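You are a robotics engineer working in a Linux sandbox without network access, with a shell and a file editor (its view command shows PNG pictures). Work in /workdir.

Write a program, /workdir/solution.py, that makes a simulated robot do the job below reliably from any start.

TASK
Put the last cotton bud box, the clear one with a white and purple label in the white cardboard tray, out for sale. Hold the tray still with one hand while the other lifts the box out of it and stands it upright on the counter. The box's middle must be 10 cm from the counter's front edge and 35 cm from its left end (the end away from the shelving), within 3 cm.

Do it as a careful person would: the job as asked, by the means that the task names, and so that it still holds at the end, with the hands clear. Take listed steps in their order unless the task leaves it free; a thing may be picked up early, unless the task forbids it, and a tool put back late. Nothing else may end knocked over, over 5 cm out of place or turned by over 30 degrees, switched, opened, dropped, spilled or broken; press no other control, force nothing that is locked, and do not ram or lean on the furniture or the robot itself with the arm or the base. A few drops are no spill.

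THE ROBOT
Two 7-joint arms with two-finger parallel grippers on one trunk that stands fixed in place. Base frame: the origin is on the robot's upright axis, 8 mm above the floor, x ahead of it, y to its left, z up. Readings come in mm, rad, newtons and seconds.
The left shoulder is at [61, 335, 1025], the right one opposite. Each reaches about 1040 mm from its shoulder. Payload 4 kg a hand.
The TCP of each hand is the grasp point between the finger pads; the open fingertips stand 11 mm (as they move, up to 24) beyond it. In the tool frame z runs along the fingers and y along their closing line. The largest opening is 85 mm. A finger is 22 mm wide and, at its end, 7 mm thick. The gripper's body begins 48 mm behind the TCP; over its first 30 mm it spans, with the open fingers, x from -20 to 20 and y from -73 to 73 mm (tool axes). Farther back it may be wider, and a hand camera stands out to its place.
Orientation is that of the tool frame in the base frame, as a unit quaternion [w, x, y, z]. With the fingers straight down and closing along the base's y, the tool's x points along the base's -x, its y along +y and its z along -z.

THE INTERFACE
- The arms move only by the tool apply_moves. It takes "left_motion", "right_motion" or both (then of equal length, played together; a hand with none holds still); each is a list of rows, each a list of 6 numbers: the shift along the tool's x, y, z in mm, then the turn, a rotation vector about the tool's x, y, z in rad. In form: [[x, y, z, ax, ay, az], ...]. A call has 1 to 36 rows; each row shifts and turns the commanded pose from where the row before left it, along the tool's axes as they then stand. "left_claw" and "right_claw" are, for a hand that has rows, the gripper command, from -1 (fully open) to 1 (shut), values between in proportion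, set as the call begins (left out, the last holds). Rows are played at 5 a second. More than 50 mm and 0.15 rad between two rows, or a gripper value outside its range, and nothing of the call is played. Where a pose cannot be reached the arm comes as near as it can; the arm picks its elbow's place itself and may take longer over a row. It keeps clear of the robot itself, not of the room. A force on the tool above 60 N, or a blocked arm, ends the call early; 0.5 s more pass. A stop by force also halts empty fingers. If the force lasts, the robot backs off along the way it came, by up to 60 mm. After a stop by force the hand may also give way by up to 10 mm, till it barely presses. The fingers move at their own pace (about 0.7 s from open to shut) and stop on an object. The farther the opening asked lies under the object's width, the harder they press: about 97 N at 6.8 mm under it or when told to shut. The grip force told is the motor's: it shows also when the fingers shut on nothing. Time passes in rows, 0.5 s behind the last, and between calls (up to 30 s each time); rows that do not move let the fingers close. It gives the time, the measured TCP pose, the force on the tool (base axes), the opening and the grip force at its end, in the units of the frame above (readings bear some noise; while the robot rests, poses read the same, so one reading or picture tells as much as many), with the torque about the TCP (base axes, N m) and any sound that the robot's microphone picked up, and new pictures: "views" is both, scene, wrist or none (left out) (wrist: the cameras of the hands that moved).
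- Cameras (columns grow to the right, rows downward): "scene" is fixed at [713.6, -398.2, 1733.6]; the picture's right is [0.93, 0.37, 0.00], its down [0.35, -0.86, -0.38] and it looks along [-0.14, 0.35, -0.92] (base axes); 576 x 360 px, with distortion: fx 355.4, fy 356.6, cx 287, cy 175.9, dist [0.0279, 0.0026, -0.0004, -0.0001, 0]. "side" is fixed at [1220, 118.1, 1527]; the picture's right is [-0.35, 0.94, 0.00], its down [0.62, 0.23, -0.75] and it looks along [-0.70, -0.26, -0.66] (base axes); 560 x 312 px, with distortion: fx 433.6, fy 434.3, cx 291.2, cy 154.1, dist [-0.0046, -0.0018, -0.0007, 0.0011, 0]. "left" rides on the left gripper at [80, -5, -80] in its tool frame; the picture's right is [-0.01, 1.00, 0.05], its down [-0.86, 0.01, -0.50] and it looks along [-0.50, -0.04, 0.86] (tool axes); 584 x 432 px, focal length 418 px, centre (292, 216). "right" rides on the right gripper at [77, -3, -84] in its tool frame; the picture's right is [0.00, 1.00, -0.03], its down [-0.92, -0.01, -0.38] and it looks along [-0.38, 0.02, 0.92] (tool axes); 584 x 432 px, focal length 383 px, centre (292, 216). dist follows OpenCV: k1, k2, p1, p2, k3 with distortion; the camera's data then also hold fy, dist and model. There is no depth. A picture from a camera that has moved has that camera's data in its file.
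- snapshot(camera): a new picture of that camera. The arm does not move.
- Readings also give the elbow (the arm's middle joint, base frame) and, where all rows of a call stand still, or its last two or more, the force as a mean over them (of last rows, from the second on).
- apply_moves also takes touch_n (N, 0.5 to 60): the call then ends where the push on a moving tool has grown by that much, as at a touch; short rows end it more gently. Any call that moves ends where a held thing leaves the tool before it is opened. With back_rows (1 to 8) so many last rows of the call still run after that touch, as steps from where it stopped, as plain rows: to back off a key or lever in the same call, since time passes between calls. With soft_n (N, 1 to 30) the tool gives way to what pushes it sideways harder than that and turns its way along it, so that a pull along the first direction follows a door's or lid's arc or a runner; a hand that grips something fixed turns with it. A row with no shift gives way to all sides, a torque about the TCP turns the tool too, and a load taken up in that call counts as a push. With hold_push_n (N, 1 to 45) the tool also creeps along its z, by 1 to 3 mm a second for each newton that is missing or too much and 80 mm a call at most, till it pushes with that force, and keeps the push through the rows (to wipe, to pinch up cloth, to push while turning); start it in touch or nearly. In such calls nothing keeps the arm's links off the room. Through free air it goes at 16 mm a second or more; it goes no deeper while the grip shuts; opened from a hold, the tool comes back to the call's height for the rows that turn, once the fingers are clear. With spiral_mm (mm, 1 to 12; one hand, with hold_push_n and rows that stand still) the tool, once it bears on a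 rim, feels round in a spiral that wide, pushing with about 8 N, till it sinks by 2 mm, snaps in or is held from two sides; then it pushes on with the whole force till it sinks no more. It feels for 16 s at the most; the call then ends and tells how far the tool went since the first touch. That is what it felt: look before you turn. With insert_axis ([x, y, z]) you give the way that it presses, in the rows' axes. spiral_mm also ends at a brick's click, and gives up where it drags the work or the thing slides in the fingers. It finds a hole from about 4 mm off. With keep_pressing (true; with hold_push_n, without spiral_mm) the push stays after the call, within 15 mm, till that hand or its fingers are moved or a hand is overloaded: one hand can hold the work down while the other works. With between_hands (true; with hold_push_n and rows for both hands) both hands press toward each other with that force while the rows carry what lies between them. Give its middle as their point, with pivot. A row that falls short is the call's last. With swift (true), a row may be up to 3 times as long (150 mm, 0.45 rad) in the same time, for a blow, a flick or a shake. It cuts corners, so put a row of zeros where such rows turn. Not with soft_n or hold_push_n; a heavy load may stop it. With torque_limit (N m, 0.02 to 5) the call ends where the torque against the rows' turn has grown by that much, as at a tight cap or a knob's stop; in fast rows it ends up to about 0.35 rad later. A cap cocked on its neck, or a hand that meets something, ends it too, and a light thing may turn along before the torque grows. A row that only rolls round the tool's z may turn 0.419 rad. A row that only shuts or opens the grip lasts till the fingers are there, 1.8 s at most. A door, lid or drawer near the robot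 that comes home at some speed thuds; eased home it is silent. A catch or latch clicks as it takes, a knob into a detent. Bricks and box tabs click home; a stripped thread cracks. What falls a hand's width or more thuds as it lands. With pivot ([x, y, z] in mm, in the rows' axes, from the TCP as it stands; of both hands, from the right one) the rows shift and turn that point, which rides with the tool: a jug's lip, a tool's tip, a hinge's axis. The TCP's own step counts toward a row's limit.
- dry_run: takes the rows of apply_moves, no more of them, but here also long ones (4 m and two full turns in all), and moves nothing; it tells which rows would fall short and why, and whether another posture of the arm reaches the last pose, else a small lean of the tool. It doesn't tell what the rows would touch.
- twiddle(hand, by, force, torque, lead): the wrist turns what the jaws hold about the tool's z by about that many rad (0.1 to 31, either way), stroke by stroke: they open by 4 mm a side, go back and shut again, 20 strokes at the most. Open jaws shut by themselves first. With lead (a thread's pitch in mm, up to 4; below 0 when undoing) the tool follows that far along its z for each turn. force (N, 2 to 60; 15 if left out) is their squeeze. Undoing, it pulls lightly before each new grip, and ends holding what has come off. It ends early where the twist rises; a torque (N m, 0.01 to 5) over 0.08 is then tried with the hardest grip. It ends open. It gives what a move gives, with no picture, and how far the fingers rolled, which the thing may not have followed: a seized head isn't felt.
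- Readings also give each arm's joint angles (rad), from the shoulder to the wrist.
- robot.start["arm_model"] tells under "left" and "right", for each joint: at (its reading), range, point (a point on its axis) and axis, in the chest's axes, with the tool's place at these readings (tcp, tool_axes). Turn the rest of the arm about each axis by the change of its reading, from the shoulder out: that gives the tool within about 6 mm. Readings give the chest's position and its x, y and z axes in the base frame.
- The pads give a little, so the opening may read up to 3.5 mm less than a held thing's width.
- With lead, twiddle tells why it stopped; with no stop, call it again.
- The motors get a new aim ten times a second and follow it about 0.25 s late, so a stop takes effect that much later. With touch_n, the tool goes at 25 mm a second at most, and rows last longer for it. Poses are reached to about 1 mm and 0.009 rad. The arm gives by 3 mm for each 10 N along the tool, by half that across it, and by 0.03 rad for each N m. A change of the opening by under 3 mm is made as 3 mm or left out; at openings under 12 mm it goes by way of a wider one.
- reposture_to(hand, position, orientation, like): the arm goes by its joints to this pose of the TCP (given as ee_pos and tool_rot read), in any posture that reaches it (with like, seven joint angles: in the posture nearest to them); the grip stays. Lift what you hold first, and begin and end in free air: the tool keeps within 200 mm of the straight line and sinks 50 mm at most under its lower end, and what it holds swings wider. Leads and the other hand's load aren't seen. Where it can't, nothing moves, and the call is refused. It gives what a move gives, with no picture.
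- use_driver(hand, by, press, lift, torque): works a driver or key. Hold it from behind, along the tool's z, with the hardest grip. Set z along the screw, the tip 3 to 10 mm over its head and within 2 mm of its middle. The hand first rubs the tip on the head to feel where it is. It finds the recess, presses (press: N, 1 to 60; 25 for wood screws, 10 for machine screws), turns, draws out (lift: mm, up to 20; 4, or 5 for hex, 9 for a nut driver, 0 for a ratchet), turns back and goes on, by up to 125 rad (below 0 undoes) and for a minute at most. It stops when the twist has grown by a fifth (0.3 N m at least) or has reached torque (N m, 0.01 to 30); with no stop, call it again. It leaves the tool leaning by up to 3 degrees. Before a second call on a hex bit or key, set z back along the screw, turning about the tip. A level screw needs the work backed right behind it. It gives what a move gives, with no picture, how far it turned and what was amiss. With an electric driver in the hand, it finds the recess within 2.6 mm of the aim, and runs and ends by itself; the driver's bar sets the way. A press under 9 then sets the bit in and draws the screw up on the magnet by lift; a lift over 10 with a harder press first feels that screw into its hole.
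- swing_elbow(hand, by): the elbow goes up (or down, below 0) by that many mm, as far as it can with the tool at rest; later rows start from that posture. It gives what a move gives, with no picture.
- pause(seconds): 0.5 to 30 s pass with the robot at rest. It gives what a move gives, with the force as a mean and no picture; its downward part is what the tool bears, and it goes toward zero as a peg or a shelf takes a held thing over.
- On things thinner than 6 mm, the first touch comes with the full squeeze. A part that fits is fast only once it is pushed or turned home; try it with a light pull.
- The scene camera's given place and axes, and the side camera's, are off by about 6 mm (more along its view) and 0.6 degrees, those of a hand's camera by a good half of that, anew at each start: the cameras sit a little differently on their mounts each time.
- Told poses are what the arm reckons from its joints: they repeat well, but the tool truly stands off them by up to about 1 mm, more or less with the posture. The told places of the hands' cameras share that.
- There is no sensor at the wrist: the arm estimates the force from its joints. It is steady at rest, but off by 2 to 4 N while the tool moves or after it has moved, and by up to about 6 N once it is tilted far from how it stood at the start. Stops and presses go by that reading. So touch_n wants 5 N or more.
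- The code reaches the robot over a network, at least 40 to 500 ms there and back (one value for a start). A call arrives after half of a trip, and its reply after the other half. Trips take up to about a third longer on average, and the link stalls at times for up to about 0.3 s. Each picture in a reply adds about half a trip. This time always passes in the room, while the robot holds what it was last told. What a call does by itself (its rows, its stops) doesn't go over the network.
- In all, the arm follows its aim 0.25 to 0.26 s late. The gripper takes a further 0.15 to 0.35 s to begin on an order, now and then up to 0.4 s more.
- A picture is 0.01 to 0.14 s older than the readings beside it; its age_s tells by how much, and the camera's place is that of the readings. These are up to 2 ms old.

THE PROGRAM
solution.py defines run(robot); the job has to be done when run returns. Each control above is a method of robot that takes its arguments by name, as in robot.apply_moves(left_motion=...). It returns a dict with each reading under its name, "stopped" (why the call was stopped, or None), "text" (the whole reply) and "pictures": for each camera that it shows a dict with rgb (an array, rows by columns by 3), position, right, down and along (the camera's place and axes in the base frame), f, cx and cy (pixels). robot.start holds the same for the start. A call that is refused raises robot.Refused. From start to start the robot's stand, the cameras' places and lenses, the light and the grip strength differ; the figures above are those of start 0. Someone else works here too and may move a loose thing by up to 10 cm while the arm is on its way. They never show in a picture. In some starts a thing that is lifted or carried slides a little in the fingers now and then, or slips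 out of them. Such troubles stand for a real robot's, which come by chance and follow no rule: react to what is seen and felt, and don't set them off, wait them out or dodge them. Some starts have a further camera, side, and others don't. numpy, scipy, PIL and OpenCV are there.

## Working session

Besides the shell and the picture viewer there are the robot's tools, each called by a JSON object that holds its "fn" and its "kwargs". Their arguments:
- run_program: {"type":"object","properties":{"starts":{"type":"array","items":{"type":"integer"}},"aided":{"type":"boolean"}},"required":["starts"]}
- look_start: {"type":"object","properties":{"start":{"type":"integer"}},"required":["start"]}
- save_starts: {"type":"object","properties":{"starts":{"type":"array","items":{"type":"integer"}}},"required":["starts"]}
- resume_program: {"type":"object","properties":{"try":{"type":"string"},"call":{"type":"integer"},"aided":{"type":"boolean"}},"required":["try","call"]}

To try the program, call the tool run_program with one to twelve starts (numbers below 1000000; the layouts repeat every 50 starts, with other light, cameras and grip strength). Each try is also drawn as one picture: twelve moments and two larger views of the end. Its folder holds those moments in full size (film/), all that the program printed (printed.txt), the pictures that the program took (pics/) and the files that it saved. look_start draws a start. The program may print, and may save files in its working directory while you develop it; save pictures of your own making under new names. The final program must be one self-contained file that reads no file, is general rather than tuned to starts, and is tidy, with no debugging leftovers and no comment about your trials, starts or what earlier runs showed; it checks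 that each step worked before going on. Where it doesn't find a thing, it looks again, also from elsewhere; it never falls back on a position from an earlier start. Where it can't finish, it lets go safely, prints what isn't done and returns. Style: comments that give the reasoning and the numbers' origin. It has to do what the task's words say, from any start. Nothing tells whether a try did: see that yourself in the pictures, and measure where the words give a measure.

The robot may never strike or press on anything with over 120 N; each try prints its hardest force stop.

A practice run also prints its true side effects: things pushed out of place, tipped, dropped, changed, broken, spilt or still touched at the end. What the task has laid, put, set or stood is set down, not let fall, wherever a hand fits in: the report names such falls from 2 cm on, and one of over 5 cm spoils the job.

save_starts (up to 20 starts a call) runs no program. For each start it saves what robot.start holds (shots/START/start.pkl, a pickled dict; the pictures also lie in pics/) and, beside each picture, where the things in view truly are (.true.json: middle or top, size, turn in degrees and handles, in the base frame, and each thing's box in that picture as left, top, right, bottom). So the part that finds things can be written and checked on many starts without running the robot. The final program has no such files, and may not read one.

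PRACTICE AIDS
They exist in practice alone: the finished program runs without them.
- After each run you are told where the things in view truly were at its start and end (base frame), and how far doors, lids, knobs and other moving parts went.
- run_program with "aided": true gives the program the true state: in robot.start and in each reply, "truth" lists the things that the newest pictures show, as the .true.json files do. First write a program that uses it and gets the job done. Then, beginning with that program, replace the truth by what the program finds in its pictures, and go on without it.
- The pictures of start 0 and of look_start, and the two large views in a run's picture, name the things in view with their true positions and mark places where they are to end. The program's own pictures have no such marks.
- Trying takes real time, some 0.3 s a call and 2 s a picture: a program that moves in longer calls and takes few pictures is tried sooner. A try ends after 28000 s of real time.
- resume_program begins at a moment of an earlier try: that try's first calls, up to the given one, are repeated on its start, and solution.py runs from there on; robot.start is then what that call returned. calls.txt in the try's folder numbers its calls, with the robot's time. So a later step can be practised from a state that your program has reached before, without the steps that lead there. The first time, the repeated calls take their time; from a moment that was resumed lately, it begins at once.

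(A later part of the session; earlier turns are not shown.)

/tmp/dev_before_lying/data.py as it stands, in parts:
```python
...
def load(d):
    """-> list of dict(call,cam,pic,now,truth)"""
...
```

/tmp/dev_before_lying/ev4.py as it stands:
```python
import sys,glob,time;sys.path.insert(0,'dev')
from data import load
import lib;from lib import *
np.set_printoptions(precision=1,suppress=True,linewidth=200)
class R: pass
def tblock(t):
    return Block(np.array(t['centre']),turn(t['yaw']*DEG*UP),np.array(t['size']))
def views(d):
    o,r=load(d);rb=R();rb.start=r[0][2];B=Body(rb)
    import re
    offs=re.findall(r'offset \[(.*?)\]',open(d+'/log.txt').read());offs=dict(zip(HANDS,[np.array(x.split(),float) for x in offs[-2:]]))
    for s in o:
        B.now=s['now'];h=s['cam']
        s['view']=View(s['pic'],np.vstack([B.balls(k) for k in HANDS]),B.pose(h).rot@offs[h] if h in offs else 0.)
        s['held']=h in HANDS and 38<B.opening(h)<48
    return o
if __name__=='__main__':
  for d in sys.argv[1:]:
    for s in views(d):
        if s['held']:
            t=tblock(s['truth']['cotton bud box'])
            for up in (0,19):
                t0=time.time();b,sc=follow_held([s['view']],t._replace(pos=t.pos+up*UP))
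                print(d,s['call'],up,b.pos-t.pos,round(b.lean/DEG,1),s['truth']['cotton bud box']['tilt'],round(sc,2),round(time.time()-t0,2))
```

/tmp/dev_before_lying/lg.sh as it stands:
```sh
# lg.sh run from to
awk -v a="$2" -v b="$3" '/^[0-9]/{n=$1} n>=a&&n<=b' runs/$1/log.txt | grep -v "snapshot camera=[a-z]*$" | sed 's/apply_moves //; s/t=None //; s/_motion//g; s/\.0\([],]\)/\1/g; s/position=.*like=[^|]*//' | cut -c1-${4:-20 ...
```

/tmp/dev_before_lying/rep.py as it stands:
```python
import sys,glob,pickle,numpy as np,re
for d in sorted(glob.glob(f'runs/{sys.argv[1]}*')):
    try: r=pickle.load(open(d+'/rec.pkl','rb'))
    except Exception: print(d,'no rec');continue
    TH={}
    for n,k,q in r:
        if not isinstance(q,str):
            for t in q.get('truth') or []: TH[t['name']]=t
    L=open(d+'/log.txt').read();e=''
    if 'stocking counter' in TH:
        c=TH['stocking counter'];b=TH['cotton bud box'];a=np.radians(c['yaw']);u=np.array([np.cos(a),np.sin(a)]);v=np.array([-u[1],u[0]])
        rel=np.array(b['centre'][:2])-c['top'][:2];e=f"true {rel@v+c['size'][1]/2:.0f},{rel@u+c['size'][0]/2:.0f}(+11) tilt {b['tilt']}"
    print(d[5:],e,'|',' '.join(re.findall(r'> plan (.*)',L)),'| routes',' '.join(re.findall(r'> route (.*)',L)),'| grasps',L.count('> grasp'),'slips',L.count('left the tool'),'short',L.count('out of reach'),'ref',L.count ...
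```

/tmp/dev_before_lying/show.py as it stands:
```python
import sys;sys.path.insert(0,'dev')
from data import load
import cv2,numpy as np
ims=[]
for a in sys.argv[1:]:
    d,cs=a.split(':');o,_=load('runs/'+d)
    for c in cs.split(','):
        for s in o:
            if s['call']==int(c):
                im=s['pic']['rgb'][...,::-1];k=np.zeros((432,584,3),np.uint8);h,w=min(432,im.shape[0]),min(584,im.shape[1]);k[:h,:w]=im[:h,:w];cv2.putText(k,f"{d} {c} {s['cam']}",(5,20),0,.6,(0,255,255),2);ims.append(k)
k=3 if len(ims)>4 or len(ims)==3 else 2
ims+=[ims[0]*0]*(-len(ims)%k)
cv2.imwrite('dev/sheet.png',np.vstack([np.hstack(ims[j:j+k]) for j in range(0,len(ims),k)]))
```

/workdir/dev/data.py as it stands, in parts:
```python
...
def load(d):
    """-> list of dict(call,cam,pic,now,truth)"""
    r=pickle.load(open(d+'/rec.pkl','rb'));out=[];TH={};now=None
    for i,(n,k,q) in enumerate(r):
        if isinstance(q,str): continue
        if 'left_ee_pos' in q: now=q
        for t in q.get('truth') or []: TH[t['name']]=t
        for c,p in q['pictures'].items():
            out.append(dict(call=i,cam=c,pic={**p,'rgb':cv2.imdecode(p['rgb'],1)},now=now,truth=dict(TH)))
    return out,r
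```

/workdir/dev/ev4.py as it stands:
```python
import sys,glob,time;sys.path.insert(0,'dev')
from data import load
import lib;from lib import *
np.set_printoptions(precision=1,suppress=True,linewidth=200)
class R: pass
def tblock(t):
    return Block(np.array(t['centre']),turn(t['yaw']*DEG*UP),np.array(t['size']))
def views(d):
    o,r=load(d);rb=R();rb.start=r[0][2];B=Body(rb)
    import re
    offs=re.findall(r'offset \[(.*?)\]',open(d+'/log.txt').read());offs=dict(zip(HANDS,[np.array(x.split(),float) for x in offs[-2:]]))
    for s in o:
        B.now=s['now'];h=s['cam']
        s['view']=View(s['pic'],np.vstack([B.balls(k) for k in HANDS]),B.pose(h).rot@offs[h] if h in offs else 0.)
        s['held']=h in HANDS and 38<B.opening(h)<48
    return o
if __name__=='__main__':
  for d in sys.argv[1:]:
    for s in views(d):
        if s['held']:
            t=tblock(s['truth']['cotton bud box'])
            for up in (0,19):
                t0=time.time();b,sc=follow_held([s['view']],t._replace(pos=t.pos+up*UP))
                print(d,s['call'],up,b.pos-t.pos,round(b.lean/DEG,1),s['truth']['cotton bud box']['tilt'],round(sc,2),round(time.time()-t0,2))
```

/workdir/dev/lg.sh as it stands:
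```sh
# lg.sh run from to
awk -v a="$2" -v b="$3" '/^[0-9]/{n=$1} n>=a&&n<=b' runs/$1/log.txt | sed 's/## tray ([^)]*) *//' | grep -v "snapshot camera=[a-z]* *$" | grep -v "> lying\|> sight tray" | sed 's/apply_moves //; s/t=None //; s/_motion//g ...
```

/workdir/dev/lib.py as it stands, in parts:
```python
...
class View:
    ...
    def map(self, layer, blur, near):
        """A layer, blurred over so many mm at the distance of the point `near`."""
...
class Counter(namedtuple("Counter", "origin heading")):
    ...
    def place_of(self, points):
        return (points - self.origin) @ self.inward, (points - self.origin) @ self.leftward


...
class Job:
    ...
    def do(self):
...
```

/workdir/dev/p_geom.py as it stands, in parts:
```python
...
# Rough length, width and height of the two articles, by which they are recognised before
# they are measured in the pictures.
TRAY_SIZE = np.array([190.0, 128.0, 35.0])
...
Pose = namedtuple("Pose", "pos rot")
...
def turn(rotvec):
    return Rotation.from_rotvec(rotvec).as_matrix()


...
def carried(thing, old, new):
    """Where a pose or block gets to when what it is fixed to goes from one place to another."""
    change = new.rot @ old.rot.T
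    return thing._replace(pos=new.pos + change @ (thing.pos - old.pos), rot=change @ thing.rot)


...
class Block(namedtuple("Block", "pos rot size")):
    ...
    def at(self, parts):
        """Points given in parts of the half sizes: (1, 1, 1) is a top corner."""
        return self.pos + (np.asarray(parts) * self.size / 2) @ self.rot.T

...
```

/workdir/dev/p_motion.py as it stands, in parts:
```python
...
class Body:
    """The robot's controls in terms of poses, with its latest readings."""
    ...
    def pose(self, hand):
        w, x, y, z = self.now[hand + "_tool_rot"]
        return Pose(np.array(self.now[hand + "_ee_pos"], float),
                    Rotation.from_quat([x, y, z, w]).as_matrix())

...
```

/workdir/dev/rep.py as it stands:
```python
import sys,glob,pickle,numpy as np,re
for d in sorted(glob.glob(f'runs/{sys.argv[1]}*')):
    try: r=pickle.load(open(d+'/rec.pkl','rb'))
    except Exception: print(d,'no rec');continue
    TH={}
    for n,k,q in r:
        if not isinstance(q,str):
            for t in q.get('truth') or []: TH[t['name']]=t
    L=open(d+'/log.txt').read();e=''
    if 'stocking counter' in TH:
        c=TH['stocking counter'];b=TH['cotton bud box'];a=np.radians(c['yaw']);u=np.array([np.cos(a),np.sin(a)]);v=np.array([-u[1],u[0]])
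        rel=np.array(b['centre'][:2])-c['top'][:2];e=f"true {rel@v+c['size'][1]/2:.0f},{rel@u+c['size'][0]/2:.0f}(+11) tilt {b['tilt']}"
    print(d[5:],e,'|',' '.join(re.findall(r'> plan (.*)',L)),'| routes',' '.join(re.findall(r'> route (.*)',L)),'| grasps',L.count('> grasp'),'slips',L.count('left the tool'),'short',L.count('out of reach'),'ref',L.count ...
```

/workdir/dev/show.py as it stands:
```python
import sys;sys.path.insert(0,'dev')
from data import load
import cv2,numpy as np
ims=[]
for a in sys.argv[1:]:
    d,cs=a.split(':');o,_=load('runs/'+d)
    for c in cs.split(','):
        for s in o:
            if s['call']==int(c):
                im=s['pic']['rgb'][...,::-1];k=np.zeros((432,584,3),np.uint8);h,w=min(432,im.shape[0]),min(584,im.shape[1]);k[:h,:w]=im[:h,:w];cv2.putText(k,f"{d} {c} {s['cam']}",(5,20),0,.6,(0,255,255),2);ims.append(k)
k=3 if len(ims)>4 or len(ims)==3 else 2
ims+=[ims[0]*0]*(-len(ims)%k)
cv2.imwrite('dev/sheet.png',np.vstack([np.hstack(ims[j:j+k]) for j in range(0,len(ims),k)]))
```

{"fn": "run_program", "kwargs": {"starts": [78,88,89,91,92,94,95,97,98,70], "aided": true}}

```text
start 78: the program ran to its end; ended at 221 s after 93 calls; force stops 0; side effects: none; picture: runs/019_start78/film.png
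truly, at the start (base frame, mm): display tray middle [703.0, -209.0, 802.0], turned -19.0 degrees; cotton bud box middle [703.0, -209.0, 826.0], turned -109.0 degrees; stocking counter top [936.0, -243.0, 785.0], turned -93.0 degrees
truly, at the end (base frame, mm): display tray middle [703.0, -207.0, 802.0], turned -20.0 degrees; cotton bud box middle [691.0, 85.0, 822.0], turned -96.0 degrees; stocking counter top [936.0, -243.0, 785.0], turned -93.0 degrees; labeller hundreds dial middle [864.0, 53.0, 831.0], turned to 30.0 degrees (shut 0.0, open 270.0); counter scale tare button middle [878.0, 164.0, 803.0], slid to -0.0 (shut 0.0, open 2.0); labeller tens dial middle [891.0, 24.0, 831.0], turned to 60.0 degrees (shut 0.0, open 270.0); labeller units dial middle [917.0, -4.0, 831.0], turned to 0.0 degrees (shut 0.0, open 270.0); price labeller middle [937.0, -12.0, 804.0], turned -47.0 degrees; price label roll middle [954.0, 40.0, 802.0], turned -47.0 degrees; face cream carton middle [887.0, 372.0, 838.0], turned -83.0 degrees; counter scale middle [968.0, 217.0, 793.0], turned -93.0 degrees; labeller trigger middle [944.0, -78.0, 804.0], turned to -0.0 degrees (shut 0.0, open 15.0); labels drawer middle [769.0, -115.0, 645.0], slid to 0.0 (shut 0.0, open 372.0)
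truly, parts that move: counter scale tare button slides from 0 (shut) to 2 (open) mm: -0 at the start, -0 to -0 on the way, -0 at the end; labeller hundreds dial turns from 0 (shut) to 270 (open) degrees: 30 at the start, 30 to 30 on the way, 30 at the end; labeller tens dial turns from 0 (shut) to 270 (open) degrees: 60 at the start, 60 to 60 on the way, 60 at the end; labeller units dial turns from 0 (shut) to 270 (open) degrees: 0 at the start, 0 to 0 on the way, 0 at the end; labels drawer slides from 0 (shut) to 372 (open) mm: 0 at the start, 0 to 0 on the way, 0 at the end; labeller trigger turns from 0 (shut) to 15 (open) degrees: -0 at the start, -0 to -0 on the way, -0 at the end; print button slides from 0 (shut) to 3 (open) mm: -0 at the start, -0 to -0 on the way, -0 at the end; testers drawer slides from 0 (shut) to 372 (open) mm: 0 at the start, 0 to 0 on the way, 0 at the end
The box stands 97 mm from the front edge and 355 mm from the left end.

start 88: the program ran to its end; ended at 96 s after 49 calls; force stops 0; side effects: none; picture: runs/019_start88/film.png
truly, at the start (base frame, mm): display tray middle [737.0, -108.0, 829.0], turned -2.0 degrees; cotton bud box middle [737.0, -108.0, 854.0], turned -92.0 degrees; stocking counter top [995.0, -117.0, 811.0], turned -85.0 degrees
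truly, at the end (base frame, mm): display tray middle [737.0, -108.0, 829.0], turned -2.0 degrees; cotton bud box middle [689.0, 211.0, 850.0], turned -79.0 degrees; stocking counter top [995.0, -117.0, 811.0], turned -85.0 degrees; counter scale tare button middle [875.0, 293.0, 831.0], slid to -0.0 (shut 0.0, open 2.0); labeller trigger middle [886.0, 107.0, 832.0], turned to -0.0 degrees (shut 0.0, open 15.0); face cream carton middle [856.0, 510.0, 867.0], turned -75.0 degrees; labeller units dial middle [958.0, 146.0, 859.0], turned to 0.0 degrees (shut 0.0, open 270.0); price labeller middle [953.0, 124.0, 832.0], turned -129.0 degrees; labeller tens dial middle [983.0, 177.0, 859.0], turned to 60.0 degrees (shut 0.0, open 270.0); counter scale middle [962.0, 361.0, 820.0], turned -85.0 degrees; labeller hundreds dial middle [1009.0, 209.0, 859.0], turned to 30.0 degrees (shut 0.0, open 270.0)
truly, parts that move: counter scale tare button slides from 0 (shut) to 2 (open) mm: -0 at the start, -0 to -0 on the way, -0 at the end; labeller trigger turns from 0 (shut) to 15 (open) degrees: -0 at the start, -0 to -0 on the way, -0 at the end; labels drawer slides from 0 (shut) to 387 (open) mm: 0 at the start, 0 to 0 on the way, 0 at the end; labeller units dial turns from 0 (shut) to 270 (open) degrees: 0 at the start, 0 to 0 on the way, 0 at the end; labeller tens dial turns from 0 (shut) to 270 (open) degrees: 60 at the start, 60 to 60 on the way, 60 at the end; labeller hundreds dial turns from 0 (shut) to 270 (open) degrees: 30 at the start, 30 to 30 on the way, 30 at the end; counter cupboard door turns from 0 (shut) to 115 (open) degrees: 20.5 at the start, 20.5 to 20.5 on the way, 20.5 at the end; print button slides from 0 (shut) to 3 (open) mm: -0 at the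 start, -0 to -0 on the way, -0 at the end
The box stands 102 mm from the front edge and 347 mm from the left end.

start 89: the program ran to its end; ended at 106 s after 50 calls; force stops 0; side effects: none; picture: runs/019_start89/film.png
truly, at the start (base frame, mm): display tray middle [696.0, -226.0, 809.0], turned -16.0 degrees; cotton bud box middle [696.0, -226.0, 833.0], turned -106.0 degrees; stocking counter top [944.0, -263.0, 792.0], turned -94.0 degrees
truly, at the end (base frame, mm): display tray middle [696.0, -226.0, 809.0], turned -16.0 degrees; cotton bud box middle [704.0, 76.0, 829.0], turned -117.0 degrees; stocking counter top [944.0, -263.0, 792.0], turned -94.0 degrees; labeller hundreds dial middle [904.0, 59.0, 838.0], turned to 30.0 degrees (shut 0.0, open 270.0); counter scale tare button middle [889.0, 149.0, 810.0], slid to -0.0 (shut 0.0, open 2.0); labeller tens dial middle [921.0, 24.0, 838.0], turned to 60.0 degrees (shut 0.0, open 270.0); labeller units dial middle [938.0, -11.0, 838.0], turned to 0.0 degrees (shut 0.0, open 270.0); price labeller middle [955.0, -24.0, 811.0], turned -64.0 degrees; face cream carton middle [905.0, 356.0, 846.0], turned -84.0 degrees; labeller trigger middle [943.0, -89.0, 811.0], turned to -0.0 degrees (shut 0.0, open 15.0); price label roll middle [986.0, 21.0, 809.0], turned -64.0 degrees; counter scale middle [983.0, 198.0, 800.0], turned -94.0 degrees; labels drawer middle [777.0, -132.0, 652.0], slid to 0.0 (shut 0.0, open 374.0)
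truly, parts that move: counter scale tare button slides from 0 (shut) to 2 (open) mm: -0 at the start, -0 to -0 on the way, -0 at the end; labels drawer slides from 0 (shut) to 374 (open) mm: 0 at the start, 0 to 0 on the way, 0 at the end; labeller trigger turns from 0 (shut) to 15 (open) degrees: -0 at the start, -0 to -0 on the way, -0 at the end; labeller units dial turns from 0 (shut) to 270 (open) degrees: 0 at the start, 0 to 0 on the way, 0 at the end; labeller tens dial turns from 0 (shut) to 270 (open) degrees: 60 at the start, 60 to 60 on the way, 60 at the end; labeller hundreds dial turns from 0 (shut) to 270 (open) degrees: 30 at the start, 30 to 30 on the way, 30 at the end; counter cupboard door turns from 0 (shut) to 115 (open) degrees: 0 at the start, 0 to 0 on the way, 0 at the end
The box stands 100 mm from the front edge and 352 mm from the left end.

start 91: the program ran to its end; ended at 120 s after 60 calls; force stops 0; side effects: none; picture: runs/019_start91/film.png
truly, at the start (base frame, mm): display tray middle [745.0, -42.0, 805.0], turned 19.0 degrees; cotton bud box middle [745.0, -42.0, 830.0], turned -71.0 degrees; stocking counter top [997.0, -50.0, 788.0], turned -84.0 degrees
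truly, at the end (base frame, mm): display tray middle [746.0, -42.0, 805.0], turned 19.0 degrees; cotton bud box middle [691.0, 267.0, 826.0], turned -79.0 degrees; stocking counter top [997.0, -50.0, 788.0], turned -84.0 degrees; labeller hundreds dial middle [910.0, 267.0, 835.0], turned to 30.0 degrees (shut 0.0, open 270.0); counter scale tare button middle [880.0, 353.0, 807.0], slid to -0.0 (shut 0.0, open 2.0); labeller tens dial middle [925.0, 230.0, 835.0], turned to 60.0 degrees (shut 0.0, open 270.0); labeller units dial middle [941.0, 193.0, 835.0], turned to 0.0 degrees (shut 0.0, open 270.0); price labeller middle [957.0, 179.0, 808.0], turned -67.0 degrees; labeller trigger middle [941.0, 114.0, 808.0], turned to -0.0 degrees (shut 0.0, open 15.0); face cream carton middle [854.0, 559.0, 843.0], turned -74.0 degrees; price label roll middle [991.0, 223.0, 805.0], turned -67.0 degrees; counter scale middle [960.0, 415.0, 797.0], turned -84.0 degrees
truly, parts that move: counter scale tare button slides from 0 (shut) to 2 (open) mm: -0 at the start, -0 to -0 on the way, -0 at the end; labeller hundreds dial turns from 0 (shut) to 270 (open) degrees: 30 at the start, 30 to 30 on the way, 30 at the end; labeller tens dial turns from 0 (shut) to 270 (open) degrees: 60 at the start, 60 to 60 on the way, 60 at the end; labeller trigger turns from 0 (shut) to 15 (open) degrees: -0 at the start, -0 to -0 on the way, -0 at the end; labels drawer slides from 0 (shut) to 383 (open) mm: 0 at the start, 0 to 0 on the way, 0 at the end; labeller units dial turns from 0 (shut) to 270 (open) degrees: 0 at the start, 0 to 0 on the way, 0 at the end; testers drawer slides from 0 (shut) to 383 (open) mm: 0 at the start, 0 to 0 on the way, 0 at the end; counter cupboard door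 turns from 0 (shut) to 115 (open) degrees: 0 at the start, 0 to 0 on the way, 0 at the end
The box stands 101 mm from the front edge and 347 mm from the left end.

start 92: the program ran to its end; ended at 98 s after 51 calls; force stops 0; side effects: none; picture: runs/019_start92/film.png
truly, at the start (base frame, mm): display tray middle [750.0, -162.0, 818.0], turned 19.0 degrees; cotton bud box middle [750.0, -162.0, 842.0], turned -71.0 degrees; stocking counter top [998.0, -197.0, 800.0], turned -90.0 degrees
truly, at the end (base frame, mm): display tray middle [787.0, -197.0, 818.0], turned 19.0 degrees; cotton bud box middle [725.0, 142.0, 838.0], turned -81.0 degrees; stocking counter top [998.0, -197.0, 800.0], turned -90.0 degrees; labeller hundreds dial middle [909.0, 117.0, 847.0], turned to 30.0 degrees (shut 0.0, open 270.0); labeller tens dial middle [936.0, 88.0, 847.0], turned to 60.0 degrees (shut 0.0, open 270.0); counter scale tare button middle [927.0, 216.0, 818.0], slid to -0.0 (shut 0.0, open 2.0); labeller units dial middle [963.0, 58.0, 847.0], turned to 0.0 degrees (shut 0.0, open 270.0); price labeller middle [983.0, 50.0, 820.0], turned -48.0 degrees; price label roll middle [1000.0, 103.0, 818.0], turned -48.0 degrees; face cream carton middle [920.0, 424.0, 855.0], turned -80.0 degrees; labeller trigger middle [989.0, -17.0, 820.0], turned to -0.0 degrees (shut 0.0, open 15.0); counter scale middle [1010.0, 270.0, 808.0], turned -90.0 degrees
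truly, parts that move: counter scale tare button slides from 0 (shut) to 2 (open) mm: -0 at the start, -0 to -0 on the way, -0 at the end; labeller hundreds dial turns from 0 (shut) to 270 (open) degrees: 30 at the start, 30 to 30 on the way, 30 at the end; labels drawer slides from 0 (shut) to 383 (open) mm: 0 at the start, 0 to 0 on the way, 0 at the end; labeller tens dial turns from 0 (shut) to 270 (open) degrees: 60 at the start, 60 to 60 on the way, 60 at the end; labeller trigger turns from 0 (shut) to 15 (open) degrees: -0 at the start, -0 to -0 on the way, -0 at the end; labeller units dial turns from 0 (shut) to 270 (open) degrees: 0 at the start, 0 to 0 on the way, 0 at the end; testers drawer slides from 0 (shut) to 383 (open) mm: 0 at the start, 0 to 0 on the way, 0 at the end; counter cupboard door turns from 0 (shut) to 115 (open) degrees: 9.3 at the start, 9.3 to 9.3 on the way, 9.3 at the end
The box stands 98 mm from the front edge and 350 mm from the left end.

start 94: the program ran to its end; ended at 109 s after 49 calls; force stops 0; side effects: none; picture: runs/019_start94/film.png
truly, at the start (base frame, mm): display tray middle [675.0, -192.0, 821.0], turned -9.0 degrees; cotton bud box middle [675.0, -192.0, 846.0], turned -99.0 degrees; stocking counter top [927.0, -246.0, 804.0], turned -97.0 degrees
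truly, at the end (base frame, mm): display tray middle [677.0, -193.0, 821.0], turned -10.0 degrees; cotton bud box middle [699.0, 123.0, 842.0], turned -88.0 degrees; labeller trigger middle [891.0, -56.0, 824.0], turned to -0.0 degrees (shut 0.0, open 15.0)
truly, parts that move: labeller trigger turns from 0 (shut) to 15 (open) degrees: -0 at the start, -0 to -0 on the way, -0 at the end; labels drawer slides from 0 (shut) to 382 (open) mm: 0 at the start, 0 to 0 on the way, 0 at the end; labeller units dial turns from 0 (shut) to 270 (open) degrees: 0 at the start, 0 to 0 on the way, 0 at the end; counter cupboard door turns from 0 (shut) to 115 (open) degrees: 17.2 at the start, 17.2 to 17.2 on the way, 17.2 at the end
The box stands 101 mm from the front edge and 349 mm from the left end.

start 95: the program ran to its end; ended at 123 s after 56 calls; force stops 0; side effects: none; picture: runs/019_start95/film.png
truly, at the start (base frame, mm): display tray middle [730.0, -86.0, 812.0], turned 5.0 degrees; cotton bud box middle [730.0, -86.0, 837.0], turned -85.0 degrees; stocking counter top [963.0, -97.0, 795.0], turned -86.0 degrees
truly, at the end (base frame, mm): display tray middle [795.0, -119.0, 812.0], turned 5.0 degrees; cotton bud box middle [670.0, 220.0, 833.0], turned -85.0 degrees; stocking counter top [963.0, -97.0, 795.0], turned -86.0 degrees; counter scale tare button middle [867.0, 307.0, 814.0], slid to -0.0 (shut 0.0, open 2.0); labeller tens dial middle [915.0, 193.0, 842.0], turned to 60.0 degrees (shut 0.0, open 270.0); labeller units dial middle [924.0, 154.0, 842.0], turned to 0.0 degrees (shut 0.0, open 270.0); price labeller middle [938.0, 137.0, 815.0], turned -77.0 degrees; labeller trigger middle [911.0, 76.0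, 815.0], turned to -0.0 degrees (shut 0.0, open 15.0); face cream carton middle [843.0, 520.0, 850.0], turned -76.0 degrees; counter scale middle [944.0, 371.0, 804.0], turned -86.0 degrees; labels drawer middle [725.0, 10.0, 653.0], slid to 53.1 (shut 0.0, open 381.0); price label roll middle [979.0, 175.0, 812.0], turned -77.0 degrees; sponge middle [881.0, -506.0, 811.0]
truly, parts that move: counter scale tare button slides from 0 (shut) to 2 (open) mm: -0 at the start, -0 to -0 on the way, -0 at the end; labeller tens dial turns from 0 (shut) to 270 (open) degrees: 60 at the start, 60 to 60 on the way, 60 at the end; labeller trigger turns from 0 (shut) to 15 (open) degrees: -0 at the start, -0 to -0 on the way, -0 at the end; labels drawer slides from 0 (shut) to 381 (open) mm: 53.1 at the start, 53.1 to 53.1 on the way, 53.1 at the end; labeller units dial turns from 0 (shut) to 270 (open) degrees: 0 at the start, 0 to 0 on the way, 0 at the end; long front case flap turns from 0 (shut) to 190 (open) degrees: 122.2 at the start, 122.2 to 122.2 on the way, 122.2 at the end; short left case flap turns from 0 (shut) to 190 (open) degrees: 108 at the start, 108 to 108 on the way, 108 at the end
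The box stands 96 mm from the front edge and 351 mm from the left end.

start 97: the program ran to its end; ended at 109 s after 48 calls; force stops 0; side effects: none; picture: runs/019_start97/film.png
truly, at the start (base frame, mm): display tray middle [734.0, -167.0, 796.0], turned 11.0 degrees; cotton bud box middle [734.0, -167.0, 820.0], turned -79.0 degrees; stocking counter top [961.0, -196.0, 779.0], turned -91.0 degrees
truly, at the end (base frame, mm): display tray middle [734.0, -167.0, 796.0], turned 11.0 degrees; cotton bud box middle [708.0, 133.0, 816.0], turned -89.0 degrees; stocking counter top [961.0, -196.0, 779.0], turned -91.0 degrees; counter scale tare button middle [891.0, 210.0, 797.0], slid to -0.0 (shut 0.0, open 2.0); labeller tens dial middle [939.0, 90.0, 825.0], turned to 60.0 degrees (shut 0.0, open 270.0); labeller units dial middle [948.0, 52.0, 825.0], turned to 0.0 degrees (shut 0.0, open 270.0); price labeller middle [962.0, 35.0, 798.0], turned -77.0 degrees; labeller trigger middle [935.0, -25.0, 798.0], turned to -0.0 degrees (shut 0.0, open 15.0); face cream carton middle [899.0, 420.0, 833.0], turned -81.0 degrees; counter scale middle [983.0, 265.0, 787.0], turned -91.0 degrees; price label roll middle [1002.0, 72.0, 796.0], turned -77.0 degrees
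truly, parts that move: counter scale tare button slides from 0 (shut) to 2 (open) mm: -0 at the start, -0 to -0 on the way, -0 at the end; labeller trigger turns from 0 (shut) to 15 (open) degrees: -0 at the start, -0 to -0 on the way, -0 at the end; labels drawer slides from 0 (shut) to 373 (open) mm: 0 at the start, 0 to 0 on the way, 0 at the end; labeller units dial turns from 0 (shut) to 270 (open) degrees: 0 at the start, 0 to 0 on the way, 0 at the end; labeller tens dial turns from 0 (shut) to 270 (open) degrees: 60 at the start, 60 to 60 on the way, 60 at the end; long front case flap turns from 0 (shut) to 190 (open) degrees: 122.2 at the start, 122.2 to 122.2 on the way, 122.2 at the end; short left case flap turns from 0 (shut) to 190 (open) degrees: 108 at the start, 108 to 108 on the way, 108 at the end
The box stands 99 mm from the front edge and 352 mm from the left end.

start 98: the program ran to its end; ended at 123 s after 60 calls; force stops 0; side effects: labeller was pushed out of place; picture: runs/019_start98/film.png
truly, at the start (base frame, mm): display tray middle [682.0, -188.0, 818.0], turned -21.0 degrees; cotton bud box middle [682.0, -188.0, 842.0], turned -111.0 degrees
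truly, at the end (base frame, mm): display tray middle [682.0, -188.0, 818.0], turned -21.0 degrees; cotton bud box middle [683.0, 132.0, 838.0], turned -101.0 degrees; labeller hundreds dial middle [841.0, 167.0, 847.0], turned to 30.0 degrees (shut 0.0, open 270.0); labeller tens dial middle [855.0, 129.0, 847.0], turned to 60.0 degrees (shut 0.0, open 270.0); labeller units dial middle [869.0, 92.0, 847.0], turned to 0.0 degrees (shut 0.0, open 270.0); price labeller middle [884.0, 77.0, 820.0], turned -70.0 degrees; counter scale tare button middle [892.0, 185.0, 818.0], slid to -0.0 (shut 0.0, open 2.0); labeller trigger middle [865.0, 12.0, 820.0], turned to -0.0 degrees (shut 0.0, open 15.0); price label roll middle [920.0, 119.0, 818.0], turned -70.0 degrees; face cream carton middle [901.0, 394.0, 855.0], turned -85.0 degrees; counter scale middle [977.0, 232.0, 809.0], turned -95.0 degrees; sponge middle [792.0, -614.0, 816.0]
truly, parts that move: counter scale tare button slides from 0 (shut) to 2 (open) mm: -0 at the start, -0 to -0 on the way, -0 at the end; labels drawer slides from 0 (shut) to 383 (open) mm: 47.4 at the start, 47.4 to 47.4 on the way, 47.4 at the end; labeller hundreds dial turns from 0 (shut) to 270 (open) degrees: 30 at the start, 30 to 30 on the way, 30 at the end; labeller tens dial turns from 0 (shut) to 270 (open) degrees: 60 at the start, 60 to 60 on the way, 60 at the end; labeller units dial turns from 0 (shut) to 270 (open) degrees: 0 at the start, 0 to 0 on the way, 0 at the end; labeller trigger turns from 0 (shut) to 15 (open) degrees: -0 at the start, -0 to -0 on the way, -0 at the end; print button slides from 0 (shut) to 3 (open) mm: -0 at the start, -0 to -0 on the way, -0 at the end; printer power switch slides from 0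 (shut) to 14 (open) mm: 14 at the start, 14 to 14 on the way, 14 at the end
The box stands 100 mm from the front edge and 353 mm from the left end.

start 70: the program ran to its end; ended at 113 s after 49 calls; force stops 0; side effects: none; picture: runs/019_start70/film.png
truly, at the start (base frame, mm): display tray middle [752.0, -197.0, 840.0], turned -16.0 degrees; cotton bud box middle [752.0, -197.0, 865.0], turned -106.0 degrees; stocking counter top [1008.0, -250.0, 822.0], turned -94.0 degrees
truly, at the end (base frame, mm): display tray middle [752.0, -197.0, 840.0], turned -16.0 degrees; cotton bud box middle [759.0, 119.0, 861.0], turned -116.0 degrees; stocking counter top [1008.0, -250.0, 822.0], turned -94.0 degrees; counter scale tare button middle [960.0, 182.0, 841.0], slid to -0.0 (shut 0.0, open 2.0); labeller hundreds dial middle [998.0, 94.0, 870.0], turned to 30.0 degrees (shut 0.0, open 270.0); labeller tens dial middle [998.0, 54.0, 870.0], turned to 60.0 degrees (shut 0.0, open 270.0); labeller units dial middle [998.0, 13.0, 870.0], turned to 0.0 degrees (shut 0.0, open 270.0); price labeller middle [1008.0, -7.0, 843.0], turned -90.0 degrees; labeller trigger middle [967.0, -62.0, 843.0], turned to -0.0 degrees (shut 0.0, open 15.0); face cream carton middle [974.0, 392.0, 878.0], turned -84.0 degrees; price label roll middle [1057.0, 21.0, 840.0], turned -90.0 degrees; counter scale middle [1054.0, 228.0, 831.0], turned -94.0 degrees
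truly, parts that move: counter scale tare button slides from 0 (shut) to 2 (open) mm: -0 at the start, -0 to -0 on the way, -0 at the end; labeller trigger turns from 0 (shut) to 15 (open) degrees: -0 at the start, -0 to -0 on the way, -0 at the end; labels drawer slides from 0 (shut) to 388 (open) mm: 0 at the start, 0 to 0 on the way, 0 at the end; labeller units dial turns from 0 (shut) to 270 (open) degrees: 0 at the start, 0 to 0 on the way, 0 at the end; labeller tens dial turns from 0 (shut) to 270 (open) degrees: 60 at the start, 60 to 60 on the way, 60 at the end; labeller hundreds dial turns from 0 (shut) to 270 (open) degrees: 30 at the start, 30 to 30 on the way, 30 at the end; testers drawer slides from 0 (shut) to 388 (open) mm: 0 at the start, 0 to 0 on the way, 0 at the end; counter cupboard door turns from 0 (shut) to 115 (open) degrees: 0 at the start, 0 to 0 on the way, 0 at the end
The box stands 100 mm from the front edge and 350 mm from the left end.
```

```bash
cd /workdir && python3 dev/rep.py 019; python3 - <<'E'
import pickle
r=pickle.load(open('/workdir/runs/019_start98/rec.pkl','rb'));last={}
for i,(n,k,q) in enumerate(r):
    if isinstance(q,str): continue
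    for t in q.get('truth') or []:
        if t['name'] in ('price labeller','price label roll','labeller trigger'):
            v=(t['centre'],t.get('yaw'))
            if last.get(t['name'])!=v: print(i,n,t['name'],v,t.get('size'))
            last[t['name']]=v
E
sh dev/lg.sh 019_start98 12 60 170
```

```text
019_start70 true 98,339(+11) tilt 0 | right 80.1 0.0 0.0 | routes 47.1 | grasps 1 slips 0 short 0 ref 0 | 100  350 
019_start78 true 95,346(+11) tilt 0 | left 80.4 18.0 0.0 right 62.6 0.0 0.0 left 150.8 18.0 0.0 | routes 105.2 | grasps 1 slips 0 short 0 ref 0 | 97  355 
019_start88 true 96,336(+11) tilt 0 | left 28.3 3.0 0.0 | routes 1.9 | grasps 1 slips 0 short 0 ref 0 | 102  347 
019_start89 true 96,344(+11) tilt 0 | right 66.6 0.0 0.0 | routes 28.3 | grasps 1 slips 0 short 0 ref 0 | 100  352 
019_start91 true 97,334(+11) tilt 0 | left 22.8 0.0 0.0 | routes 4.5 0.0 | grasps 2 slips 1 short 1 ref 0 | 101  347 
019_start92 true 94,342(+11) tilt 0 | left 28.1 0.0 0.0 | routes 5.0 5.3 | grasps 1 slips 0 short 0 ref 0 | 98  350 
019_start94 true 96,341(+11) tilt 0 | left 42.5 0.0 0.0 | routes 23.7 | grasps 1 slips 0 short 0 ref 0 | 101  349 
019_start95 true 96,342(+11) tilt 0 | left 16.7 0.0 0.0 | routes 2.1 1.8 | grasps 2 slips 0 short 0 ref 0 | 96  351 
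019_start97 true 100,340(+11) tilt 0 | left 24.8 0.0 0.0 | routes 4.7 0.1 | grasps 1 slips 0 short 0 ref 0 | 99  352 
019_start98 true 98,340(+11) tilt 0 | right 63.0 0.0 0.0 | routes 35.5 31.0 | grasps 2 slips 1 short 1 ref 0 | 100  353 
7 apply_moves labeller trigger ([936.0, -62.0, 820.0], None) None
7 apply_moves price labeller ([925.0, 4.0, 820.0], -43.0) [239.0, 117.0, 40.0]
10 apply_moves price label roll ([938.0, 58.0, 818.0], -43.0) [52.0, 52.0, 22.0]
45 apply_moves price labeller ([884.0, 77.0, 820.0], -70.0) [239.0, 117.0, 40.0]
45 apply_moves labeller trigger ([865.0, 12.0, 820.0], None) None
45 apply_moves price label roll ([920.0, 119.0, 818.0], -70.0) [52.0, 52.0, 22.0]
   > offset [-0.3  3.6  0.5] 34.6
   > offset [ 3.3  2.8 -5.7] 38.6
   > things [ 683 -187  821] [ 683  -187  846]
   > end 492 494 494 60.8
13 left=7 | l [684, 135, 918] w85 g0.0
14 left=4 | l [684, 134, 840] w85 g0.0
15 left=18 touch_n=6.5 | l [684, 134, 815] w85 g0.0 !! stopped in row 17 (left hand): TOUCH 
16 left=4 | l [684, 134, 949] w85 g0.1
   > felt 800 803.6
   > end 492 494 494 60.5
   > corner [616  492 800 ] tray [ 684 -187  817] [189 127  35 ] box [ 684 -187  842] [107  44  76]
   > plan right 63 0.0 0.0
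18 swing_elbow hand=left by=-199 | l [685, 133, 948] w85 g0.0
19 left=2 left_claw=0.34 | l [685, 133, 948] w28 g0.1
20 left=7 | l [688, -89, 904] w28 g0.1
21 right=5 | r [685, -186, 924] w85 g0.1
   > sight box [ 683 -186  846] 76 69 0.0 2 39.3
24 left=13 touch_n=8.0 | l [688, -91, 840] w28 g0.0
   > sight box [ 682 -186  845] 76 67 0.0 2 41.0
27 left=2 left_claw=0.96 | l [689, -90, 840] w2.8 g16 ##  box ([683, -188, 842], -111, 0)
   > sight box [ 683  -185  840] 76 68 0.0 1 51.5
   > grasp right 7.5 0.0 37.0
29 right=11 touch_n=8.0 | r [683, -185, 871] w85 g0.1 ##  box ([682, -188, 842], -111, 0)
30 right=2 right_claw=0.05 | r [683, -185, 871] w43 g5.3
31 right=2 right_claw=0.15 | r [683, -185, 871] w43 g19.9
33 right=5 | r [683, -185, 916] w32 g0.0 !! stopped in row 5 (right hand): the held thing left the tool; the commanded pose is now the measured one ##  box ([684, -180, 8
34 right=2 right_claw=-1.0 | r [682, -185, 916] w85 g0.1
35 right=1 | r [682, -187, 930] w85 g0.0
   > sight box [ 683 -177  841] 76 69 0.0 1 51.4
   > grasp right 7.5 0.0 37.0
37 right=12 touch_n=8.0 | r [683, -176, 873] w85 g0.0
38 right=2 right_claw=0.05 | r [683, -176, 873] w43 g4.7 ##  box ([683, -180, 842], -110, 0)
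39 right=2 right_claw=0.15 | r [683, -177, 873] w43 g19 
40 snapshot camera=right ##  box ([682, -180, 842], -110, 0)
41 right=5 | r [683, -177, 915] w42 g19 ##  box ([683, -179, 881], -110, 5)
   > route 35.5
   > in hand [ 684 -176  880] 4.8 105.2
43 right=2 | r [683, -174, 919] w42 g20 ##  box ([682, -179, 885], -110, 0)
   > route 31.0
   > in hand [ 683 -176  884] 0.4 105.0
45 right=26 | r [684, 136, 890] w42 g19 ##  box ([685, 138, 855], -101, 17)
46 snapshot camera=right ##  box ([684, 138, 855], -101, 17)
   > in hand [685 139 853] 16 96.0
47 right=5 | r [685, 140, 883] w42 g19 ##  box ([683, 132, 850], -101, 2)
48 right=9 touch_n=6.5 | r [684, 140, 873] w42 g20 !! stopped in row 9 (right hand): TOUCH ##  box ([682, 132, 840], -100, 1)
49 right=2 right_claw=-1.0 | r [684, 140, 873] w84 g0.0 ##  box ([683, 132, 838], -101, 0)
50 right=4 | r [680, 139, 909] w84 g0.0 !! right hand out of reach, approached as far as the arm can: row 3 (row 3: joint 4 at its end (1 is at the shoulder); short by 8.
   > sight box [682 134 837] 76 79 0.0 1 49.1
52 left=2 left_claw=0.34 | l [689, -90, 840] w28 g0.0
53 left=9 | l [604, -58, 870] w28 g0.1
54 right=3 | r [666, 128, 969] w84 g0.0
55 left=5 | l [580, -40, 970] w28 g0.1
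56 left=14 | l [540, 330, 1040] w28 g0.1
57 right=14 | r [538, -329, 1041] w84 g0.1
58 left=2 left_claw=-1.0 | l [540, 329, 1039] w85 g0.1
59 left=6 | l [594, 164, 1012] w85 g0.2
   > sight box [684 131 838] 76 79 0.0 1 58.6
```

View /workdir/runs/019_start98/film.png

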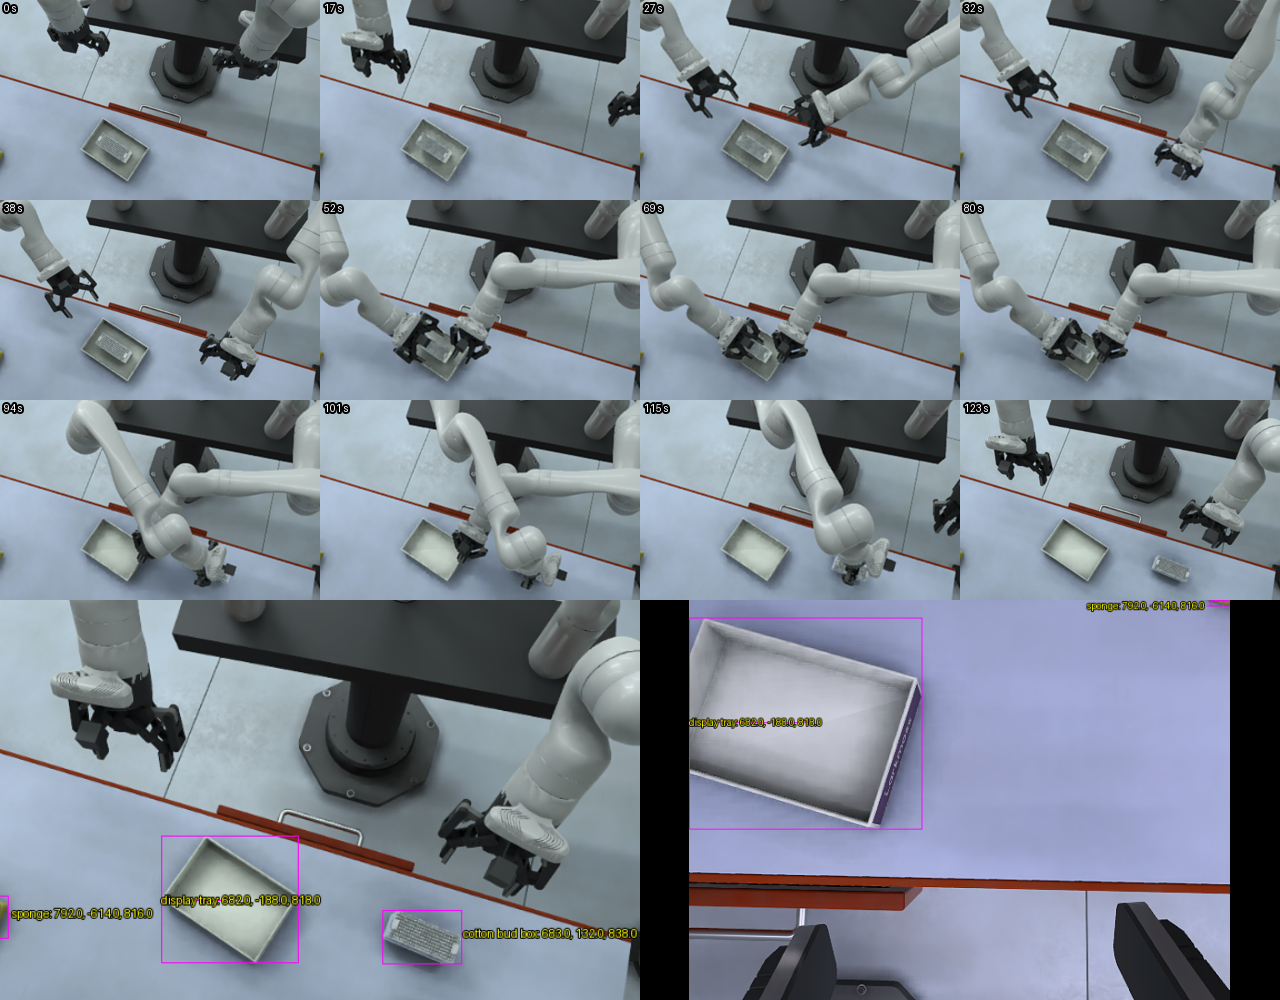

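```bash
cd /workdir && cat > dev/replay.py <<'E'
"""replay a recorded try through the current lib, up to a call; gives the Job"""
import sys;sys.path.insert(0,'dev')
from ev4 import *
import pickle
class Stop(BaseException): pass
class Fake:
    class Refused(Exception): pass
    def __init__(s,d,upto):
        s.r=pickle.load(open(d+'/rec.pkl','rb'));s.n=0;s.upto=upto;s.start=s.dec(s.r[0][2])
    def dec(s,q): return {**q,'pictures':{c:{**p,'rgb':cv2.imdecode(p['rgb'],1)} for c,p in q['pictures'].items()}}
    def __getattr__(s,name):
        def call(**kw):
            s.n+=1
            if s.n>s.upto: raise Stop
            n,k,q=s.r[s.n];assert n==name,(s.n,n,name)
            if isinstance(q,str): raise s.Refused(q)
            return s.dec(q)
        return call
def replay(d,upto):
    f=Fake(d,upto);j=Job(f)
    try: j.do()
    except Stop: pass
    return j,f.r
def path(r,i,hand):
    k=i-1
    while isinstance(r[k][2],str) or 'left_ee_pos' not in r[k][2]: k-=1
    rb=R();rb.start=r[0][2];B=Body(rb);B.now=r[k][2];p=B.pose(hand);out=[p]
    for row in r[i][1][hand+'_motion']:
        p=Pose(p.pos+p.rot@row[:3],p.rot@turn(row[3:]));out.append(p)
    return out
def truth(r,i):
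    T={}
    for n,k,q in r[:i+1]:
        if not isinstance(q,str):
            for t in q.get('truth') or []: T[t['name']]=t
    return T
def draw(j,r,i,hand):
    cl=j.clutter;im=cv2.resize(np.dstack([255-100*cl.taken]*2+[255-200*(cl.distances==0)]).astype(np.uint8),None,fx=6,fy=6,interpolation=0)
    def poly(P,c):
        d,l=cl.counter.place_of(P);cv2.polylines(im,[np.stack([-l*1.2,d*1.2],-1).astype(np.int32)],True,c,1)
    Q=[(1,1,0),(1,-1,0),(-1,-1,0),(-1,1,0)];T=truth(r,i-1)
    for n,t in T.items():
        if t.get('size') and len(t['size'])==3 and 'centre' in t: poly(tblock({'yaw':0,**t}).at(Q),(0,150,0))
    P=path(r,i,hand);b=tblock(T['cotton bud box'])
    for p in P: poly(carried(b,P[0],p).at(Q),(0,0,255))
    return im
if __name__=='__main__':
    j,r=replay(sys.argv[1],17)
    cv2.imwrite('dev/sheet.png',draw(j,r,int(sys.argv[2]),sys.argv[3]))
E
python3 dev/replay.py runs/019_start98 45 right; cp dev/sheet.png /tmp/map.png; python3 dev/show.py 019_start98:4,8,11,12,17,44; python3 - <<'E'
import cv2,numpy as np
a=cv2.imread('/tmp/map.png');b=cv2.imread('/workdir/dev/sheet.png');b=cv2.resize(b,(a.shape[1],b.shape[0]*a.shape[1]//b.shape[1]),interpolation=cv2.INTER_AREA);cv2.imwrite('/workdir/dev/sheet.png',np.vstack([a,b]))
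E
```

```text
(no output)
```

View /workdir/dev/sheet.png

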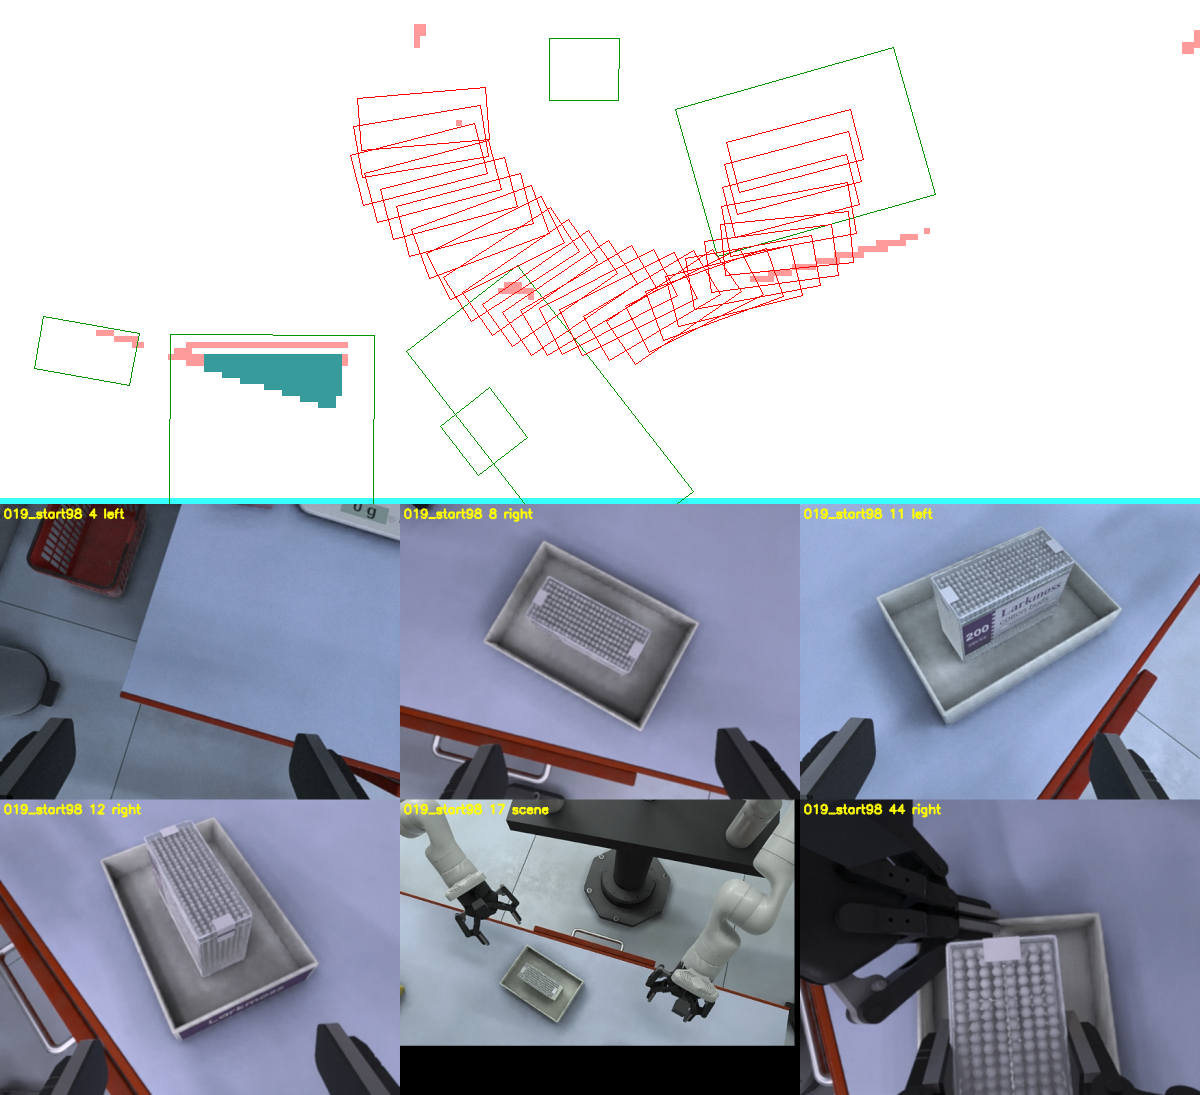

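```bash
cd /workdir && sh dev/lg.sh 019_start78 16 66 200 | grep -v "^[0-9]* \(left\|right\)=[0-9]* | "; grep "sight tray" runs/019_start78/log.txt; grep -h "claw=0.96" runs/01[6-9]*/log.txt | grep -o " w[0-9.]* g[0-9.]*" | tr '\n' ' '
```

```text
   > offset [-2.5  4.8 -0.7] 33.7
   > offset [ 4.8 -0.7 -0.6] 34.9
   > things [ 702 -208  805] [ 702 -208   829]
   > end 392 474 440 77.6
19 left=19 touch_n=6.5 | l [692, 85, 799] w85 g0.1 !! stopped in row 17 (left hand): TOUCH 
   > felt 784 788.3
   > end 393 477 443 77.6
   > corner [609 442 784] tray [ 706 -208  801] [186 125  35 ] box [ 705 -208  825] [105  43  74]
   > plan left 80 18 0.0
22 right=2 right_claw=0.34 | r [598, -316, 926] w28 g0.2
   > sight box [ 702 -206  827] 74 70 0.0 2 37.4
27 right=14 touch_n=8.0 | r [626, -247, 825] w28 g0.1
   > sight box [ 702 -207  827] 74 71 0.0 2 39.0
30 right=2 right_claw=0.34 | r [626, -247, 825] w28 g0.1
36 right=2 right_claw=-1.0 | r [539, -330, 1024] w84 g0.1
   > sight box [ 702 -207  829] 74 70 0.0 2 36.8
   > plan right 62 0.0 0.0
42 swing_elbow hand=left by=-162 | l [644, -87, 949] w85 g0.0
43 left=2 left_claw=0.34 | l [644, -87, 949] w28 g0.0
45 swing_elbow hand=left by=-67 | l [497, -49, 889] w28 g0.1
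53 left=2 left_claw=-1.0 | l [539, 329, 1025] w85 g0.0
   > sight box [ 702 -207  829] 74 70 0.0 2 42.3
   > plan left 150 18 0.0
63 right=2 right_claw=0.34 | r [597, -313, 961] w28 g0.0
   > sight tray [ 702.6 -209.4  801.9] 70.7 47.3
   > sight tray [ 708.7 -190.4  801.9] 71.1 42.4
   > sight tray [ 521.6 -143.   801.9] 86.9 25.8
   > sight tray [ 500.5 -125.   801.9] 87.0 15.7
   > sight tray [ 700.2 -210.1  801.9] 70.2 20.6
   > sight tray [ 703.8 -204.7  801.9] 71.3 49.4
   > sight tray [ 702.5 -209.   801.9] 70.9 45.5
 w2.8 g27.9  w3.2 g28.0  w2.8 g45.5  w3.1 g14.9  w2.9 g54.6  w3.1 g76.4  w3.0 g49.6  w2.9 g73.9  w2.8 g47.5  w2.7 g80.3  w2.9 g50.6  w2.9 g67.4  w2.9 g30.2  w2.9 g15.1  w2.6 g38.6  w2.8 g17.1  w2.8 g39.6  w2.8 g85.1  w2.7 g93.0  w2.8 g89.1  w3.0 g15.5  w2.7 g25.7  w2.7 g15.8  w3.2 g75.1  w2.9 g15.4  w2.9 g92.2  w2.8 g86.6  w2.6 g81.4  w2.7 g21.1  w2.7 g43.3  w2.7 g86.1  w2.8 g57.6  w2.8 g16.2 
```

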